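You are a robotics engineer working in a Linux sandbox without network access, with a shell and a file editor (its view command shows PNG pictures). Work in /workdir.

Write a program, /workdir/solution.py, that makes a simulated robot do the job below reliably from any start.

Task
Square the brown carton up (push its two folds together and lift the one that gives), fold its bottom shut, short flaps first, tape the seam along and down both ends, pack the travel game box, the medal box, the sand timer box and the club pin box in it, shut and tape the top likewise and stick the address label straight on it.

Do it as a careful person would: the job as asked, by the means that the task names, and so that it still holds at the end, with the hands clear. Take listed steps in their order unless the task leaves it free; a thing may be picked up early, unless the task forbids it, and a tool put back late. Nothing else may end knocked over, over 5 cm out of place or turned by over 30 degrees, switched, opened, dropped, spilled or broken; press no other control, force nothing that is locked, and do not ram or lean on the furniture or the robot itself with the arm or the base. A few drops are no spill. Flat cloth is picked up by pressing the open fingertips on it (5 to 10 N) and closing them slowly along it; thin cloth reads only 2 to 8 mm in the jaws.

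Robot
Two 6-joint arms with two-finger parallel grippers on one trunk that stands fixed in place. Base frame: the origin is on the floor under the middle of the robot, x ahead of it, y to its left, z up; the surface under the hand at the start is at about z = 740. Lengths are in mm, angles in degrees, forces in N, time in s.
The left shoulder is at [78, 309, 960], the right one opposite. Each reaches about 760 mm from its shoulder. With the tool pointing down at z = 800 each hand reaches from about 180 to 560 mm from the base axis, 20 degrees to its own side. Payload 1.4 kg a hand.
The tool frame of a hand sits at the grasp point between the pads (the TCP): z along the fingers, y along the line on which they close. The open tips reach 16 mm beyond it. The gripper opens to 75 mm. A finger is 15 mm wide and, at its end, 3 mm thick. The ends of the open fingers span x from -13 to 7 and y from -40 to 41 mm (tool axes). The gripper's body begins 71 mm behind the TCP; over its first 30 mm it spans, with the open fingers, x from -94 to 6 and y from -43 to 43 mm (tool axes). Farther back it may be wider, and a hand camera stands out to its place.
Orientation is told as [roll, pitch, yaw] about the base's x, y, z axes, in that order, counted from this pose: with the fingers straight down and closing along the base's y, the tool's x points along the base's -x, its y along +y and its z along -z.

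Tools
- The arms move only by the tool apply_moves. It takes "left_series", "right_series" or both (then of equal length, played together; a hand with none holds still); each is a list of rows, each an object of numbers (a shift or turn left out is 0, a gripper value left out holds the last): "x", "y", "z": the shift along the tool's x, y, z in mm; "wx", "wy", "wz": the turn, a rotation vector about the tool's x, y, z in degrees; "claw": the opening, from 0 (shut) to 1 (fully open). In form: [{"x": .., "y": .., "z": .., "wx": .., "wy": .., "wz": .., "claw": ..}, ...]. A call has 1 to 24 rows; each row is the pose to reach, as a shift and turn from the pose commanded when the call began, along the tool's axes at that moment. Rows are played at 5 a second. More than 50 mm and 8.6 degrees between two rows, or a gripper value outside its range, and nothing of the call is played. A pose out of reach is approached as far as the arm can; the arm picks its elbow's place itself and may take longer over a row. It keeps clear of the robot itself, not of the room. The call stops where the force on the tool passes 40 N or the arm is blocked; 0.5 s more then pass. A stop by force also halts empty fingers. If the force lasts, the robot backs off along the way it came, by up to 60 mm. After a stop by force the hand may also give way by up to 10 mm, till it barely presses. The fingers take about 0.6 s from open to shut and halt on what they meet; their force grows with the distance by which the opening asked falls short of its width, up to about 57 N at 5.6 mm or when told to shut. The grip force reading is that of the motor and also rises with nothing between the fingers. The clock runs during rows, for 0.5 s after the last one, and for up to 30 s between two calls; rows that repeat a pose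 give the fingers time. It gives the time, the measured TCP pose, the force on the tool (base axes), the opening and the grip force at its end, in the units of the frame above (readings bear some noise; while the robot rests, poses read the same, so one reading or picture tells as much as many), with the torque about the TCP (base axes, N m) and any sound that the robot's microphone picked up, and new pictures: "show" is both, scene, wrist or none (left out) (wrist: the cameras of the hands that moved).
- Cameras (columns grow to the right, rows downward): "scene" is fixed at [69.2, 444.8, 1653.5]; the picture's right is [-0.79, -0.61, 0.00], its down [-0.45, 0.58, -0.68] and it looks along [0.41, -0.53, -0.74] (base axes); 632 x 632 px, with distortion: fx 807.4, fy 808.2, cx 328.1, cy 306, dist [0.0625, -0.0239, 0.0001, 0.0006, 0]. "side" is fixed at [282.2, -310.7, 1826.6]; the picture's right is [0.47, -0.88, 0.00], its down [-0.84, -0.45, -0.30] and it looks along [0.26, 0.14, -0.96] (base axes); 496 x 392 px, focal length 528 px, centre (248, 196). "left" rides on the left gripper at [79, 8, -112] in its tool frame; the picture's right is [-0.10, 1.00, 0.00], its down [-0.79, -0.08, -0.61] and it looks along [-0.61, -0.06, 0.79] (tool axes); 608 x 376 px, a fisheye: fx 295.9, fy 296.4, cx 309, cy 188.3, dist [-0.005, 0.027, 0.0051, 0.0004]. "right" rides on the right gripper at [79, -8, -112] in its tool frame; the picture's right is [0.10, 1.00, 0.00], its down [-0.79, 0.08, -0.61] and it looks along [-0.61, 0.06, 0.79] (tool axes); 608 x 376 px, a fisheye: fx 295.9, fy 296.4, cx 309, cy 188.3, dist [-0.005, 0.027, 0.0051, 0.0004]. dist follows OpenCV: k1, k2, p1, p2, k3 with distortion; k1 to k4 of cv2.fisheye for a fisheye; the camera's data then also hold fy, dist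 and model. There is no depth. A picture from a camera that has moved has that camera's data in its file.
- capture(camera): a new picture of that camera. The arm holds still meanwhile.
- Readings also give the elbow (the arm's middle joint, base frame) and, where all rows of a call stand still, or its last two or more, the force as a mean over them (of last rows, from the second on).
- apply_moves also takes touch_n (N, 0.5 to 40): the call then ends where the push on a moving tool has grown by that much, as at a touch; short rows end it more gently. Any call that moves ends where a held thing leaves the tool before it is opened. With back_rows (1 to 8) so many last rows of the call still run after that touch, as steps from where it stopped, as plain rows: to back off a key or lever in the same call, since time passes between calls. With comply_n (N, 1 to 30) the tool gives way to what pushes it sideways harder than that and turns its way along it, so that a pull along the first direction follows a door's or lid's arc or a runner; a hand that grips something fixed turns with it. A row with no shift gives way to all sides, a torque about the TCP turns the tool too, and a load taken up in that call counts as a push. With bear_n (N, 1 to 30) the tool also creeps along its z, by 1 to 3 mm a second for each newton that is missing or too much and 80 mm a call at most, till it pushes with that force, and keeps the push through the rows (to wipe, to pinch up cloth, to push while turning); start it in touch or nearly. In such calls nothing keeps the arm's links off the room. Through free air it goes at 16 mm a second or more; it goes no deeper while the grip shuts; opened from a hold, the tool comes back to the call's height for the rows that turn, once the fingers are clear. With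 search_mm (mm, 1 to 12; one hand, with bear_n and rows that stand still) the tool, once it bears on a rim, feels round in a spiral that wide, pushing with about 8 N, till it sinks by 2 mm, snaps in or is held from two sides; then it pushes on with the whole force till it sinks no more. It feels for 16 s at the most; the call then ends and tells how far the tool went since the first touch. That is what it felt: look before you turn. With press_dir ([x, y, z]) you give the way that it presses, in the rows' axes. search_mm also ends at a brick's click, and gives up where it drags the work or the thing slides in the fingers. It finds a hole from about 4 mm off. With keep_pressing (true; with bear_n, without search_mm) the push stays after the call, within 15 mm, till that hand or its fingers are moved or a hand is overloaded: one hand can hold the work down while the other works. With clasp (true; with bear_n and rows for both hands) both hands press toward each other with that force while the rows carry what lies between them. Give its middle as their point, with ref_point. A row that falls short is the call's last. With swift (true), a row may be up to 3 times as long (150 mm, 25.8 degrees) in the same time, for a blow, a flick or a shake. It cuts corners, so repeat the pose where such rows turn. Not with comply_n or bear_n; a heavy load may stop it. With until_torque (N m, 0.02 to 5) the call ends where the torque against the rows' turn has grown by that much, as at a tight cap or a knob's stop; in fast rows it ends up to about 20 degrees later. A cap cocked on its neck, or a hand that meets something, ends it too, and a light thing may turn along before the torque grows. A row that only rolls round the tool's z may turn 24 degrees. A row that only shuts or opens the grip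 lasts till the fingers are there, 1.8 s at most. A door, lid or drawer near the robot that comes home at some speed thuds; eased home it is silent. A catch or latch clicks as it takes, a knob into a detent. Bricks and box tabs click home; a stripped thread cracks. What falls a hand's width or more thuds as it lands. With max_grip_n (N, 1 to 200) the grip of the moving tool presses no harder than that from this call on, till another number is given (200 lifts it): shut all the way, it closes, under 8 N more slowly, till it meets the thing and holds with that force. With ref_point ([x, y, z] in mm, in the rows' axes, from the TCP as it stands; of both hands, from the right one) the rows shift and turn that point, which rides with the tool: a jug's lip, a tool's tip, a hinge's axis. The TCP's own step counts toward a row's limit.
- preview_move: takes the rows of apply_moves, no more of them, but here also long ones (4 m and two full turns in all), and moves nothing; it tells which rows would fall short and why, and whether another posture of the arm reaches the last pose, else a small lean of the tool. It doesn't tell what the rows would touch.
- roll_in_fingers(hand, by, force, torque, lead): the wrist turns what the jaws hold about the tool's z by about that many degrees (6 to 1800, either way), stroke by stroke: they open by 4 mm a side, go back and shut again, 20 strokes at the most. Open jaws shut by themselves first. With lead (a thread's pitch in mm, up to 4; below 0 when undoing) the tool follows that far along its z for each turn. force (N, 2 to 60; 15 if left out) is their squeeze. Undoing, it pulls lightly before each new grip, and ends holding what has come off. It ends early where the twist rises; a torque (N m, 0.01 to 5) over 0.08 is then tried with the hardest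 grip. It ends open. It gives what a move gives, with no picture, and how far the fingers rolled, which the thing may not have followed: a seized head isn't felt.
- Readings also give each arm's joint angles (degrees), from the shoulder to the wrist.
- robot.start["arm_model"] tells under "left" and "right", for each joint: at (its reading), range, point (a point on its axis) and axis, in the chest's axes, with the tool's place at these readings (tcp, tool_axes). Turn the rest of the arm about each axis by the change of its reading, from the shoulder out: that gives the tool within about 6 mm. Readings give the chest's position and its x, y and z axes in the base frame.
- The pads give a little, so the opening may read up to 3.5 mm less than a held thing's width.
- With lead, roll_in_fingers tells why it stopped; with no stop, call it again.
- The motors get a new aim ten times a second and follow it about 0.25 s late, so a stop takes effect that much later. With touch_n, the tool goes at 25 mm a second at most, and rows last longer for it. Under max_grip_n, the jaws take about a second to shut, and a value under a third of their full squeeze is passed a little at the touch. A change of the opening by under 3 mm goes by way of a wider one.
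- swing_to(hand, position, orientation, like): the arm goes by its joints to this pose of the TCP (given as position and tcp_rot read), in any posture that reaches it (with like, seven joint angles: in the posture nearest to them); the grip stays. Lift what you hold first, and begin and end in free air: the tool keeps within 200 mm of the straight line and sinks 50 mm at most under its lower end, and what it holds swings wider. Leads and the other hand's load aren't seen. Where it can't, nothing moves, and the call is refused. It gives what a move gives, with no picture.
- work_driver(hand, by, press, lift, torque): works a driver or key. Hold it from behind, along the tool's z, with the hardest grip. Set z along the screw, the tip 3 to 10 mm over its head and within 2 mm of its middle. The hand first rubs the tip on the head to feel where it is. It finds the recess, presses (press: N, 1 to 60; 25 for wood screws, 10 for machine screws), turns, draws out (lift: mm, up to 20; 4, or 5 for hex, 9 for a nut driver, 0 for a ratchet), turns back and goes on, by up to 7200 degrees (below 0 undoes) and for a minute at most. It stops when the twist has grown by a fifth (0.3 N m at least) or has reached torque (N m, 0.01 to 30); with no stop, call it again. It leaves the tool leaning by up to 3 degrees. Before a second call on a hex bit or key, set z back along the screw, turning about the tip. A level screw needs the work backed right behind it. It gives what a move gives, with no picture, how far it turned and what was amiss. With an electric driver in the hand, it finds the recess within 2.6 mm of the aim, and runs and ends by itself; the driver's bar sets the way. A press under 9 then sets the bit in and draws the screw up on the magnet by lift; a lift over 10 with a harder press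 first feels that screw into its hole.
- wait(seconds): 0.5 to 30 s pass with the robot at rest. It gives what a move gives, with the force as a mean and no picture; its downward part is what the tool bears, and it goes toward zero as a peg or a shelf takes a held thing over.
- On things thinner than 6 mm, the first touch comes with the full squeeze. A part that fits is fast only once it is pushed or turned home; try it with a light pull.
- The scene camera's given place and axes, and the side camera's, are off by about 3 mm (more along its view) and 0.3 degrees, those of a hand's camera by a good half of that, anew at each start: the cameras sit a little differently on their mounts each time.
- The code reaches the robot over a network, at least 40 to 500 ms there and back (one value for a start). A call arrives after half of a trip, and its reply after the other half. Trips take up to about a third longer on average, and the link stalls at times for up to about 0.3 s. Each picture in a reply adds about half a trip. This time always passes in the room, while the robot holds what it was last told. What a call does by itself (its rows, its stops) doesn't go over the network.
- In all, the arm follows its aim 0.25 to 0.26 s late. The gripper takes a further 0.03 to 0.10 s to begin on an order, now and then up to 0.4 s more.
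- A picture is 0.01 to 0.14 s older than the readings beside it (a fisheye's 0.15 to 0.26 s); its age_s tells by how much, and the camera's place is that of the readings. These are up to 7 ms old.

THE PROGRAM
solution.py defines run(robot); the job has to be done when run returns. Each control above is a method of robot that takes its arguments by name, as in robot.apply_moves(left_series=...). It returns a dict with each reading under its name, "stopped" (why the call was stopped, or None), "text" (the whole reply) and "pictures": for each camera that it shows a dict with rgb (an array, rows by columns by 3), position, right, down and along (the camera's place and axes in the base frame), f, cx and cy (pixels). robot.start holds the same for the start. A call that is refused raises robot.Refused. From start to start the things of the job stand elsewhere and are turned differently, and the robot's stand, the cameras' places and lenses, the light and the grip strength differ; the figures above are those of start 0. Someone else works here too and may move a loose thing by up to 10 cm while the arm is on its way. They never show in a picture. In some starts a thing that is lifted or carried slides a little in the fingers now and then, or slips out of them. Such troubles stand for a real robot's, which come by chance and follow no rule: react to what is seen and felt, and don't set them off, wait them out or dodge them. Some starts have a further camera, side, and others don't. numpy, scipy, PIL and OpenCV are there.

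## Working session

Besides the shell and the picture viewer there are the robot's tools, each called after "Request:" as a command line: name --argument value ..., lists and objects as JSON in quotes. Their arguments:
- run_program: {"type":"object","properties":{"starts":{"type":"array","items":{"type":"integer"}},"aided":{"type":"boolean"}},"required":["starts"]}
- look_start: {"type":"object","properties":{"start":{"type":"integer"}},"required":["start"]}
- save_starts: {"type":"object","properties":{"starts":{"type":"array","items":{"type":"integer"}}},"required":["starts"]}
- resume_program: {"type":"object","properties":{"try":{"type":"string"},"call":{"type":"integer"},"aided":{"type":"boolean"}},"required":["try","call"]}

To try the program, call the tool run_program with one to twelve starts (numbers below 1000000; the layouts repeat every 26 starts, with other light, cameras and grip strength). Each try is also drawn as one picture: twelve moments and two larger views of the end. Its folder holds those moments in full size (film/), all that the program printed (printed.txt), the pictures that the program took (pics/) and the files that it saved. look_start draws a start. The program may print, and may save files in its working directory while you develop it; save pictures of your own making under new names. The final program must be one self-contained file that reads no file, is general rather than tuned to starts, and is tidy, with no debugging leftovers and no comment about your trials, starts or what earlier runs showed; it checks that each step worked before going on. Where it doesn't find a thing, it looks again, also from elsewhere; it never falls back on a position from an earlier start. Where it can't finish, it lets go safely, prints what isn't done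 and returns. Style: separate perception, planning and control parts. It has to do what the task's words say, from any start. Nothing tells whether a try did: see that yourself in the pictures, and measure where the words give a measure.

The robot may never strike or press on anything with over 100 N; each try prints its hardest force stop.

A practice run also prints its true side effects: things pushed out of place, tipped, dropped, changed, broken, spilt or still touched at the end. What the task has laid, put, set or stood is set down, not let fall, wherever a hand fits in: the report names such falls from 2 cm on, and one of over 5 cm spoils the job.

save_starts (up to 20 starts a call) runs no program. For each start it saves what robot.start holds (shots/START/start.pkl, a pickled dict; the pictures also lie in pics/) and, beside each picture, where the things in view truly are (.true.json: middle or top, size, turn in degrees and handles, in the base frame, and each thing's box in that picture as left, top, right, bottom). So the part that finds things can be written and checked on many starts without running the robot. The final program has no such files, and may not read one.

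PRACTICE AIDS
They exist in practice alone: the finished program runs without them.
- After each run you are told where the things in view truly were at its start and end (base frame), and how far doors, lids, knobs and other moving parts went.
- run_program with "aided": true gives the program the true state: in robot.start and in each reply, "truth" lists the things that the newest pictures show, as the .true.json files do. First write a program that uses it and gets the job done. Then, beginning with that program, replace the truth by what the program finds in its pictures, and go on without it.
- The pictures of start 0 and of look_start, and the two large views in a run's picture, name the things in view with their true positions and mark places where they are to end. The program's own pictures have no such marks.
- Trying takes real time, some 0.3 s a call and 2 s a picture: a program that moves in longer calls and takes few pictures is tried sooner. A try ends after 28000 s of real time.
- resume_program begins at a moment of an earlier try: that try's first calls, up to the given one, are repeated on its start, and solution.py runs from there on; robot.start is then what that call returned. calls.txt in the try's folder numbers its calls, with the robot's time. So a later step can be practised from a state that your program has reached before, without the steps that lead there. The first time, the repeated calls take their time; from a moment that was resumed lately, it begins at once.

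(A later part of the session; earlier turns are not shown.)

```bash
cd /workdir; cat b.sh; cat D.sh; cat L.sh; wc -l p/*.py; nproc
```

```text
#!/bin/bash
# b.sh ; env STOP (last step), STEPS (count), V, R (retry), P (patch file)
cd /workdir
{ cat p/[a-y]_*.py | sed 's/^\( *\)#D /\1/'; echo "STOP, STEPS, VERBOSE, RETRY = ${STOP:-None}, ${STEPS:-None}, ${V:-1}, ${R:-1}"; cat p/z_dev.py; [ -n "$P" ] && cat $P; } > solution.py
python3 -c "import ast;ast.parse(open('/workdir/solution.py').read())" && echo built
#!/bin/bash
# D.sh 'list': dry runs on two cores
cd /workdir; export OMP_NUM_THREADS=1
timeout 560 python3 dry.py "list(${1:-range(26)})[0::2]" > d0.txt 2>&1 &
timeout 560 python3 dry.py "list(${1:-range(26)})[1::2]" > d1.txt 2>&1; wait
sort -n d0.txt d1.txt | sed 's/  */ /g; s/<lambda>>//; s/cheapest>//g; s/Trouble//; s/(410,-170, -57)//' | cut -c1-${W:-260}
#!/bin/bash
# L.sh [run-number] [grep -v pattern]: logs of all tries of a run
n=${1:-$(ls /workdir/runs | tail -1 | cut -c1-3)}
for d in /workdir/runs/$(printf %03d $((10#$n)))_*; do echo "#### $(basename $d)"; grep -Ev "${2:-^$}" $d/log.txt | sed 's/array//g; s/  */ /g' | cut -c1-${W:-230} | tail -${N:-200}; done
   295 p/a_geometry.py
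   213 p/b_things.py
   604 p/c_perception.py
    62 p/d_planning.py
   370 p/e_strokes.py
   259 p/f_placing.py
   193 p/m_control.py
   218 p/x_job.py
   397 p/y_steps.py
    78 p/z_dev.py
  2689 total
2
```

```bash
cd /workdir; cat p/y_steps.py
```

```text
# =============================================================================
# THE JOB: its steps
# =============================================================================
class Job(Workplace):
    def __init__(self, robot):
        super().__init__(robot)
        self.place = self.spot = self.gun_home = None        # where the carton is worked on, and where it is turned
        self.rolls = self.seams = 0

    def flap(self, wall):
        return self.carton.angles[wall, UPPER]

    def lay_out(self):
        """Choose where to work, clear that part of the table, and bring the flat carton to where it can be squared."""
        fixed = self.boxes(CARTON, *Item.SIZES)
        if self.place is None:
            place = work_place(self.carton, self.things[LABEL], self.table, fixed)
            self.place, self.spot = place, turning_place(place, self.table, fixed)
        for _ in range(4):
            flat = squaring_place(self.carton, self.spot, self.table, fixed)
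            #D log("place", *[(c.centre[:2], round(c.yaw)) for c in (self.place, self.spot, flat)])
            self.clear(squaring_zones(self.carton, flat, self.spot) + [work_zone(self.place)])
            if apart(flat, self.carton) < 0.1:
                return
            self.slide(flat)
        raise Trouble("the flat carton does not get to its place")

    def slide(self, goal):
        """Draw the carton to a place with two fingertips on its top."""
        arms, plan = self.arms, Slide(self.carton, goal, self.boxes(CARTON))
        self.approach(CARTON, {hand: plan.aim(hand, self.carton).off(plan.above * Z) for hand in HANDS}, dict.fromkeys(HANDS, 0))
        start, end = self.carton, between(self.carton, goal, 1)
        arms.move({hand: [plan.aim(hand, start).off(3 * Z), plan.aim(hand, start)] for hand in HANDS}, step=12, rest=1)
        self.things[CARTON], self.doubts[CARTON] = end, [start, between(start, end, 0.7)]
        count = math.ceil(apart(start, end) / 40)
        for k in range(count + 1):
            here, there = between(start, end, min(k, count - 1) / count), between(start, end, min(k + 1, count) / count)
            arms.servo({hand: plan.aim(hand, there, here) for hand in HANDS}, 10, firm=False)
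        arms.move({hand: [plan.aim(hand, end).off(up * Z) for up in (0, plan.above)] for hand in HANDS}, step=15)
        self.observe(CARTON)

    def drag(self, goal, walls):
        """Draw the standing carton to a place by one of these walls' flaps."""
        arms, plan = self.arms, Dragging(self.carton, goal, walls, self.boxes(CARTON))
        hand = plan.hand
        self.approach(CARTON, {hand: plan.aim(self.carton, plan.ABOVE)}, {hand: plan.OPENING}, cameras=HANDS)
        start, end = self.carton, between(self.carton, goal, 1)
        arms.settle({hand: plan.aim(start, plan.ABOVE - 10)}, within=3)
        arms.move({hand: plan.aim(start)}, step=15)
        arms.grip(hand, 0, 25)
        self.things[CARTON], self.doubts[CARTON] = end, [start]
        arms.move({hand: [plan.aim(between(start, end, share), 2) for share in (0, 0.25, 0.5, 0.75, 1)]}, step=12, spin=4)
        arms.servo({hand: plan.aim(end)})
        arms.grip(hand, plan.OPENING)
        arms.move({hand: plan.aim(end, plan.ABOVE)}, step=20)
        self.observe(CARTON, {} if self.seams else {"skew": range(74, 107, 8)})

    def bring(self, goal, within=40.0):
        """Have the squared carton at a place."""
        for _ in range(3):
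            if apart(self.carton, goal) < within:
                return
            self.clear([work_zone(goal)])
            upright = [wall for wall in WALLS if not self.carton.lying and abs(self.flap(wall)) < 15]
            if upright:
                self.drag(goal, upright)
            else:
                self.slide(goal)
        raise Trouble("the carton does not get to its place")

    def square(self):
        """Push the folds together, lift the one that gives, and bend the walls past square so that they stay."""
        if self.carton.flat:
            self.lay_out()
        arms, plan = self.arms, Squaring(self.carton, self.boxes(CARTON))
        skew = self.carton.angles["skew"]
        outward = {hand: -SIDE[hand] * self.carton.T[:3, 0] for hand in HANDS}
        self.approach(CARTON, {hand: plan.aim(hand, self.carton, skew).off(14 * outward[hand] + 40 * Z) for hand in HANDS},
                      dict.fromkeys(HANDS, 0))
        carton = self.carton

        def aims(skew, share=1.0, back=(0.0, 0.0), up=0.0):
            shifts = {"left": back[0] * outward["left"], "right": back[1] * outward["right"] + up * Z}
            planned = {hand: plan.aim(hand, carton, skew, share) for hand in HANDS}
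            return {hand: aim._replace(T=shifted(aim.T, shifts[hand])) for hand, aim in planned.items()}

        def through(stages, **options):
            arms.move({hand: [stage[hand] for stage in stages] for hand in HANDS}, **options)

        beside = aims(skew, 0, (10, 16))
        arms.settle({hand: aim.off(8 * Z) for hand, aim in beside.items()}, within=2.5)
        if carton.flat:
            arms.move({hand: touch(apply(aim.T, TIP) * [1, 1, 0] + TABLE * Z, aim.T[:3, :3], -Z, 3) for hand, aim in beside.items()},
                      step=6, rest=2)
            #D log("   rise", [round(arms.point(hand)[2] - TABLE, 1) for hand in HANDS], plan.style)
            arms.feel(HANDS, TABLE)
        through([{hand: aim.off(3 * Z) for hand, aim in stage.items()} for stage in (beside, aims(skew, 0, (0, 16)))], step=6)
        self.doubts[CARTON] = [carton.skewed(60)]
        first = [skew] + [angle for angle in plan.FORCES[0] if skew + 2 < angle <= plan.OPEN]
        for up, share in ((0, 1.0), (-2, 1.1), (1.5, 1.2)):
            arms.move(aims(skew, 0, (0, 16), up), step=8)
            arms.settle({"right": aims(skew, 0, (0, 16), up)["right"]}, within=1)
            through([aims(skew, 0, (0, -9), up)], step=6, rest=1)
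            through([aims(angle, share, up=up) for angle in first[:2]], step=6, rest=3)
            through([aims(angle, share, up=up) for angle in first[1:] or first], step=8)
            #D log("   square", up, *[(arms.miss(h), arms.push(h)) for h in HANDS])
            if arms.miss("right") @ outward["left"] < 10:
                break
            through([aims(angle, 0.5, up=up) for angle in first[::-1]], step=10)
        else:
            raise Trouble("the carton does not open")
        through([aims(angle) for angle in (*plan.FORCES[0], plan.BACKED) if angle > first[-1]], step=9)
        #D log("   backed", *[(arms.miss(h), arms.push(h)) for h in HANDS])
        arms.move({"left": [arms.aim["left"].off(0 * Z), arms.aim["left"].off(70 * outward["left"] + 60 * Z)]}, step=20)
        arms.move({"right": [aims(angle)["right"] for angle in range(plan.BACKED + 5, plan.OVER + 1, 5)]}, step=14)
        #D log("   over", arms.miss("right"), arms.push("right"))
        arms.wait(40)
        arms.move({"right": [aims(angle, 0.5)["right"] for angle in range(plan.OVER, 90, -5)]}, step=14)
        arms.move({"right": [arms.aim["right"].off(shift) for shift in (12 * outward["right"] + 2 * Z, 30 * outward["right"] + 35 * Z)]}, step=8)
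        self.things[CARTON], self.doubts[CARTON] = carton.skewed(88), [carton]
        self.watch(self.carton.centre)
        self.observe(CARTON, {"skew": ANY_SKEW})
        if self.carton.angles["skew"] < 80:
            raise Trouble("the carton does not stay square")

    def roll(self):
        """Clasp the carton, give it a quarter turn, and set it down at the turning place."""
        def planned():
            return Clasping(self.carton, self.spot, self.boxes(CARTON), taped=self.seams > 0)

        try:
            plan = planned()
        except Trouble:
            self.bring(self.spot, within=25)
            plan = planned()
        arms = self.arms
        self.approach(CARTON, {hand: plan.aim(hand, self.carton, back=30) for hand in HANDS}, plan.opening)
        start, path = self.carton, rolling(self.carton, self.spot)
        arms.settle({hand: plan.aim(hand, start, back=8) for hand in HANDS}, within=2.5)
        arms.move({hand: [plan.aim(hand, start, back=-2), plan.aim(hand, start, 1)] for hand in HANDS}, step=5)
        #D log("   clasp", [plan.R[h].T.ravel() for h in HANDS], *[(arms.miss(h), arms.push(h)) for h in HANDS])
        end = between(start.rolled(), self.spot, 1)
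        self.things[CARTON], self.doubts[CARTON] = end, [start, between(start, end, 1)]
        for first, last in ((1, 2), (2, 5), (5, 8), (8, 11), (11, 14)):
            arms.servo({hand: [plan.aim(hand, place, 1, lifted=True) for place in path[first:last]] for hand in HANDS}, 15, 0.5, firm=False)
            #D if last in (2, 8, 14): arms.look("scene"); log("   roll", last, *[arms.miss(h) for h in HANDS], path[last - 1].centre, truth_of(CARTON))
        low = path[-1].changed(T=shifted(path[-1].T, 2 * Z))
        arms.move({hand: [plan.aim(hand, low, 1), plan.aim(hand, low, back=4), plan.aim(hand, low, back=30)] for hand in HANDS}, step=10)
        self.observe(CARTON, {} if self.seams else {"skew": range(58, 125, 8)})
        self.rolls += self.carton.lying != start.lying

    def turn(self, rolls):
        """Roll the carton on until it has made this many quarter turns, and have it at the work place."""
        for _ in range(3):
            if self.rolls < rolls:
                self.roll()
        if self.rolls < rolls:
            raise Trouble("the carton does not turn over")
        self.bring(self.place, within=20)

    def fold(self, walls):
        """Fold two opposite flaps so far that they stay well inward."""
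        if min(map(self.flap, walls)) > 35:
            return
        self.bring(self.place)
        arms, plan = self.arms, Folding(self.carton, walls, self.boxes(CARTON))
        pushers = [hand for hand in (OTHER[plan.fork], plan.fork) if self.flap(plan.wall[hand]) <= 35]
        self.approach(CARTON, plan.aims(pushers[0], self.carton, 0, back=25), plan.opening, flaps(walls))
        for pusher in pushers:
            self.push_flap(plan, pusher)
        arms.move({hand: arms.aim[hand].off(-15 * self.carton.flap_point(wall, 0, 0)[2] + 25 * Z) for hand, wall in plan.wall.items()}, 15)
        self.watch(lid_point(self.carton, 0, 0))
        self.observe(CARTON, flaps(walls))
        if min(map(self.flap, walls)) <= 35:
            raise Trouble("a flap does not stay folded")

    def push_flap(self, plan, pusher):
        arms, carton, wall = self.arms, self.carton, plan.wall[pusher]
        start = self.flap(wall)
        arms.bias.update(dict.fromkeys(HANDS, 0 * Z))
        arms.servo(plan.aims(pusher, carton, min(start, 0), back=18), step=15)
        arms.servo(plan.aims(pusher, carton, start, back=4))
        arms.servo(plan.aims(pusher, carton, start + 3, 0.5))
        angle = start + 8
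        for _ in range(22):
            misses = arms.servo(plan.aims(pusher, carton, angle, min(1, 0.5 + (angle - start) / 30)))
            #D log("   fold", round(angle), *[(misses[h], arms.push(h)) for h in HANDS])
            if angle >= plan.last:
                break
            if misses[pusher] @ carton.flap_point(wall, angle, 0)[2] < 6:
                angle = min(plan.last, angle + (7 if angle < 20 else 11))
        arms.wait(10)
        #D arms.look("scene"); log("      ", truth_of(CARTON))
        back = [plan.aims(pusher, carton, a) for a in np.arange(angle, 19, -10)] + [plan.aims(pusher, carton, 0, back=18)]
        arms.move({hand: [both[hand] for both in back] for hand in HANDS}, step=15, rest=1)
        self.things[CARTON] = carton.folded([wall], 0.58 * angle)

    def crease(self, wall):
        """Pinch a short flap to its wall, so that it stays level."""
        arms, plan = self.arms, Creasing(self.carton, wall, self.boxes(CARTON))
        hand = plan.hand
        self.approach(CARTON, {hand: plan.aim(self.carton, plan.ABOVE, plan.WIDE, 8)}, {hand: plan.WIDE})
        carton = self.carton
        arms.settle({hand: plan.aim(carton, plan.ABOVE - 10, plan.WIDE, 8)})
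        for height, force in ((25, 3), (0, 5), (-20, 5), (-plan.DEPTH, 4)):
            arms.servo({hand: plan.aim(carton, height, plan.WIDE, 8 if height >= 0 else 4, force)}, 10, 0.5)
            #D log("   crease", height, arms.miss(hand), arms.push(hand))
        for opening, force in ((50, 3), (36, 2), (24, 1), (plan.NARROW, 0)):
            arms.move({hand: plan.aim(carton, -plan.DEPTH, opening, 3.5, force)}, rest=1, openings={hand: opening}, max_grip_n=25)
        #D log("   pinch", arms.miss(hand), arms.push(hand), arms.opening(hand)); arms.look("scene"); log("      ", truth_of(CARTON))
        arms.wait(12)
        arms.move({hand: plan.aim(carton, -plan.DEPTH, 40, 6)}, rest=1, openings={hand: 40}, max_grip_n=200)
        arms.move({hand: plan.aim(carton, plan.ABOVE, 40, 8)}, step=15)
        self.things[CARTON] = carton.folded([wall], 92)

    def fold_short_flaps(self):
        self.fold(SHORT)
        for wall in SHORT:
            if self.flap(wall) < 84:
                self.crease(wall)
        self.watch(lid_point(self.carton, 0, 0))
        self.observe(CARTON, flaps(SHORT))
        if min(map(self.flap, SHORT)) < 80:
            raise Trouble("a short flap does not stay down")

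    def ready_gun(self):
        """Have the gun lie so that the right hand can take it for taping."""
        gun = self.things[GUN]
        self.gun_home = self.gun_home or gun
        if min(joint_margin(joint_angles("right", shifted(gun.T @ TAPING_GRASP, up * Z))) for up in (0, 50)) < 6:
            self.shift(GUN, turning_gun(gun, self.table, self.boxes(GUN), [work_zone(self.place)]))

    def tape(self):
        """Hold the long flaps down, and run the gun up one end, along the seam and down the other end."""
        arms = self.arms
        self.bring(self.place)
        self.ready_gun()
        plan = Holding(self.carton, self.boxes(CARTON))
        self.watch(lid_point(self.carton, 0, 0), ["right"])
        self.approach(CARTON, {"left": plan.across(self.carton, 70)}, {"left": FULL_OPENING}, cameras=HANDS)
        carton = self.carton
        arms.settle({"left": plan.across(carton, 62)})
        for up, force in ((45, 1), (30, 4), (15, 6), (0, 8), (0, 13)):
            arms.servo({"left": plan.across(carton, up, force)}, gain=0.5, firm=False)
        #D log("   hold", arms.miss("left"), arms.push("left"))
        self.doubts[CARTON], self.things[CARTON] = [carton], carton.folded(WALLS, 90)
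        self.observe(CARTON, flaps(LONG, range(60, 101, 4)))
        if min(map(self.flap, LONG)) < 78:
            raise Trouble("the long flaps do not go down")
        carton = self.things[CARTON] = self.carton.folded(WALLS, 90)
        self.pick(GUN, "right", TAPING_GRASP, Gun.HANDLE_WIDTH)
        self.check_grasp("right")
        self.lay_tape(plan, carton)
        self.seams += 1
        self.put_back("right")

    def lay_tape(self, plan, carton):
        arms = self.arms

        def roller(*place):
            return roller_aim(carton, self.held["right"].grasp, *place)

        def stroke(*places, **options):
            arms.sounds = ""
            arms.servo({"right": [roller(*place) for place in places]}, 6, 0.6, firm=False, spin=4, **options)
            #D log("   tape", places[-1], arms.miss("right"), arms.push("right"), arms.miss("left"))
            return arms.sounds

        beside = [(20, 12, 0), (100, 12, 0), (100, 12, 30), (100, 12, 52), (132, 12, 52), (126, -60, 52), (130, -60, 35)]
        gun_arm = whole_arm("right", joint_angles("right", np.array([roller(*place).T for place in beside])), arms.shape("right"))
        plan.plan_aside(carton, self.boxes(CARTON), np.vstack(gun_arm))
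        arms.travel("right", roller(-170, -55, 0), self.boxes())
        self.check_grasp("right")
        arms.settle({"right": roller(-145, -55, 0)})
        stroke((-130, -55, 0), (-126, -55, 0, (5, 0)), rest=2)
        heard = stroke((-126, -30, 0, (5, 1))) + stroke((-126, -8, 0, (4, 1)), (-126, 5, 0, (0, 1)), (-124, 24, 0, (0, 1)), rest=1)
        if "rip" not in heard:
            raise Trouble("the tape does not take on the carton's end")
        stroke((-100, 24, 0, (1, 0)), (-95, 12.5, 0, (1, 0)), (-95, 12.5, 0, (1, -6)), rest=1)
        for along in (-60, -20, 20):
            stroke((along, 12.5, 0, (1, -6)))
        held = arms.aim["left"]
        arms.move({"left": [held.off(0 * Z), held.off(30 * Z - 30 * carton.T[:3, 0])]}, step=10)
        arms.travel("left", plan.aside(carton, 25), self.boxes(), 0)
        for along in (60, 100):
            stroke((along, 12.5, 0, (1, -6)))
        arms.servo({"left": plan.aside(carton, 10)})
        arms.move({"left": [plan.aside(carton), plan.aside(carton, 0, 15)]}, step=8, rest=1)
        stroke((100, 12.5, 52, (0, -4)))
        stroke((102, 12.5, 52), (110, 16, 52), (132, 12, 52), (132, -15, 52), rest=1)
        stroke((126, -15, 52), (126, -15, 52, (-5.5, 0)))
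        heard, lean = "".join(stroke((126, up, 52, (-5.5, -1))) for up in (-30, -45, -62)), 50
        while "snap" not in heard:
            lean -= 5
            if lean < 10:
                raise Trouble("the tape does not cut")
            heard += stroke((126 + max(0, 37 - lean) * 0.35, -62, lean, (-5.5, 0)))
        arms.move({"right": [roller(140, -62, lean), roller(170, -55, lean), roller(170, 50, lean)]}, step=12)
        held = arms.aim["left"]
        arms.move({"left": [held.off(0 * Z), held.off(25 * Z), held.off(35 * Z + 50 * carton.T[:3, 1])]}, step=15)

    def pack(self, name):
        """Put an item in its slot, by way of other places on the table if no hand can do it at once."""
        self.bring(self.place)
        for _ in range(4):
            transfer, final = packing(self.things[name], self.carton, self.packed, self.table, self.boxes(name, CARTON))
            #D log("   packing", transfer.hand, final, round(transfer.cost), transfer.path[-1][:3, 3])
            if final:
                break
            self.shift(name, transfer)
        else:
            raise Trouble(f"no hand can take the {name} for packing")
        self.pick(name, transfer.hand, transfer.grasp, transfer.width)
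        self.put(transfer.hand, transfer.path, spare=8, into=CARTON)
        self.observe(name, cameras=("scene", "side", transfer.hand))
        if np.any(np.abs(apply(inv(self.carton.T), self.things[name].centre)[:2]) > [LENGTH / 2, WIDTH / 2]):
            raise Trouble(f"the {name} is not in the carton")
        self.packed[name] = self.things.pop(name)

    def return_gun(self):
        gun, home = self.things[GUN], self.gun_home
        if distance(gun.T, home.T) > 25 or angle_between(gun.T, home.T) > 15:
            self.shift(GUN, homing(gun, home, self.boxes(GUN)))

    def label(self):
        """Take the label from the feeder, lay it on the lid and dab it down."""
        self.bring(self.place)
        arms, plan = self.arms, Labelling(self.things[LABEL], self.carton, self.boxes(LABEL, CARTON))
        self.watch(self.things[LABEL].centre, ["right"])
        self.approach(LABEL, {"left": plan.take(self.things[LABEL].T, 45)}, {"left": plan.OPENING}, cameras=HANDS)
        T = self.things[LABEL].T
        arms.settle({"left": plan.take(T, 28)})
        arms.move({"left": plan.take(T)}, step=8, rest=2)
        arms.grip("left", 0)
        arms.move({"left": [plan.take(shifted(T, up * Z), back) for up, back in ((20, 4), (45, 24), (75, 35))]}, step=6)
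        #D arms.look("left", "right"); log(truth_of(LABEL))
        arms.load["left"] = Load(placed(inv(plan.take(T).T) @ T, body(self.things[LABEL]) + [0, 0, -8, 0]))
        self.approach(CARTON, {"right": plan.press(self.carton, 30, 0, 55), "left": plan.lay(self.carton, 70)}, dict.fromkeys(HANDS, 0))
        carton, arms.load["left"] = self.carton, Load()
        arms.settle({"left": plan.lay(carton, 48, -6), "right": plan.press(carton, 30, 0, 55)})
        arms.move({"left": [plan.lay(carton, 33, -6), plan.lay(carton, 8)]}, step=6, rest=1)
        self.dab(plan, carton, 30, 0, lift=False)
        arms.grip("left", 9)
        arms.move({"left": plan.lay(carton, 10, 35)}, step=5)
        arms.move({"left": plan.lay(carton, 60, 80)}, step=15)
        arms.move({"right": [plan.press(carton, 30, 0), plan.press(carton, 30, 0, 12)]}, step=8)
        for along, across in ((12, 0), (-12, 0), (-36, 0), (-36, 18), (-36, -18), (38, -18), (38, 18)):
            self.dab(plan, carton, along, across)
        self.watch(lid_point(carton, 0, 0), ["right"])
        #D arms.look("right", "scene"); log(truth_of(LABEL), plan.goal(carton)[:3, 3], carton.yaw)

    def dab(self, plan, carton, along, across, lift=True):
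        way = [(12, 0), (0, 0), (0, 5), (0, 5), (0, 5), (0, 0), (12, 0)]
        self.arms.move({"right": [plan.press(carton, along, across, *stage) for stage in way[:None if lift else 5]]}, step=10)

    def finish(self):
        for hand in HANDS:
            self.withdraw(hand)

    def recover(self):
        """After a trouble: back off, put down what is held, and look at things anew."""
        self.back_off()
        lost = self.focus
        for hand in list(self.held):
            try:
                self.put_back(hand)
            except Trouble:
                if hand in self.held:
                    raise
                lost = self.focus
        if self.things:
            unsure = {} if self.seams else {"skew": ANY_SKEW}
            self.search(CARTON, {**unsure, **({} if self.carton.lying else flaps(WALLS))})
            if lost != CARTON and lost in self.things:
                self.search(lost)

    def attempt(self, step):
        """Do a step, starting afresh from what is seen each time that it fails."""
        for _ in range(3):
            try:
                return step()
            except Trouble:
                #D log("TROUBLE", " > ".join(f"{f.name}:{f.lineno}" for f in traceback.extract_tb(sys.exc_info()[2])[1:]), sys.exc_info()[1]); assert RETRY
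                self.recover()
        return step()

    def steps(self):
        def shut(end):
            return [(f"fold the short flaps of the {end}", self.fold_short_flaps),
                    (f"fold the long flaps of the {end}", lambda: self.fold(LONG)), (f"tape the {end}", self.tape)]

        return [("find the things", self.survey), ("square the carton up", self.square),
                ("stand it bottom up", lambda: self.turn(1)), *shut("bottom"), ("turn it over", lambda: self.turn(3)),
                *[(f"pack the {name}", lambda name=name: self.pack(name)) for name in Item.SIZES], *shut("top"),
                ("put the tape gun back", self.return_gun), ("stick the label on", self.label), ("take the hands clear", self.finish)]
```

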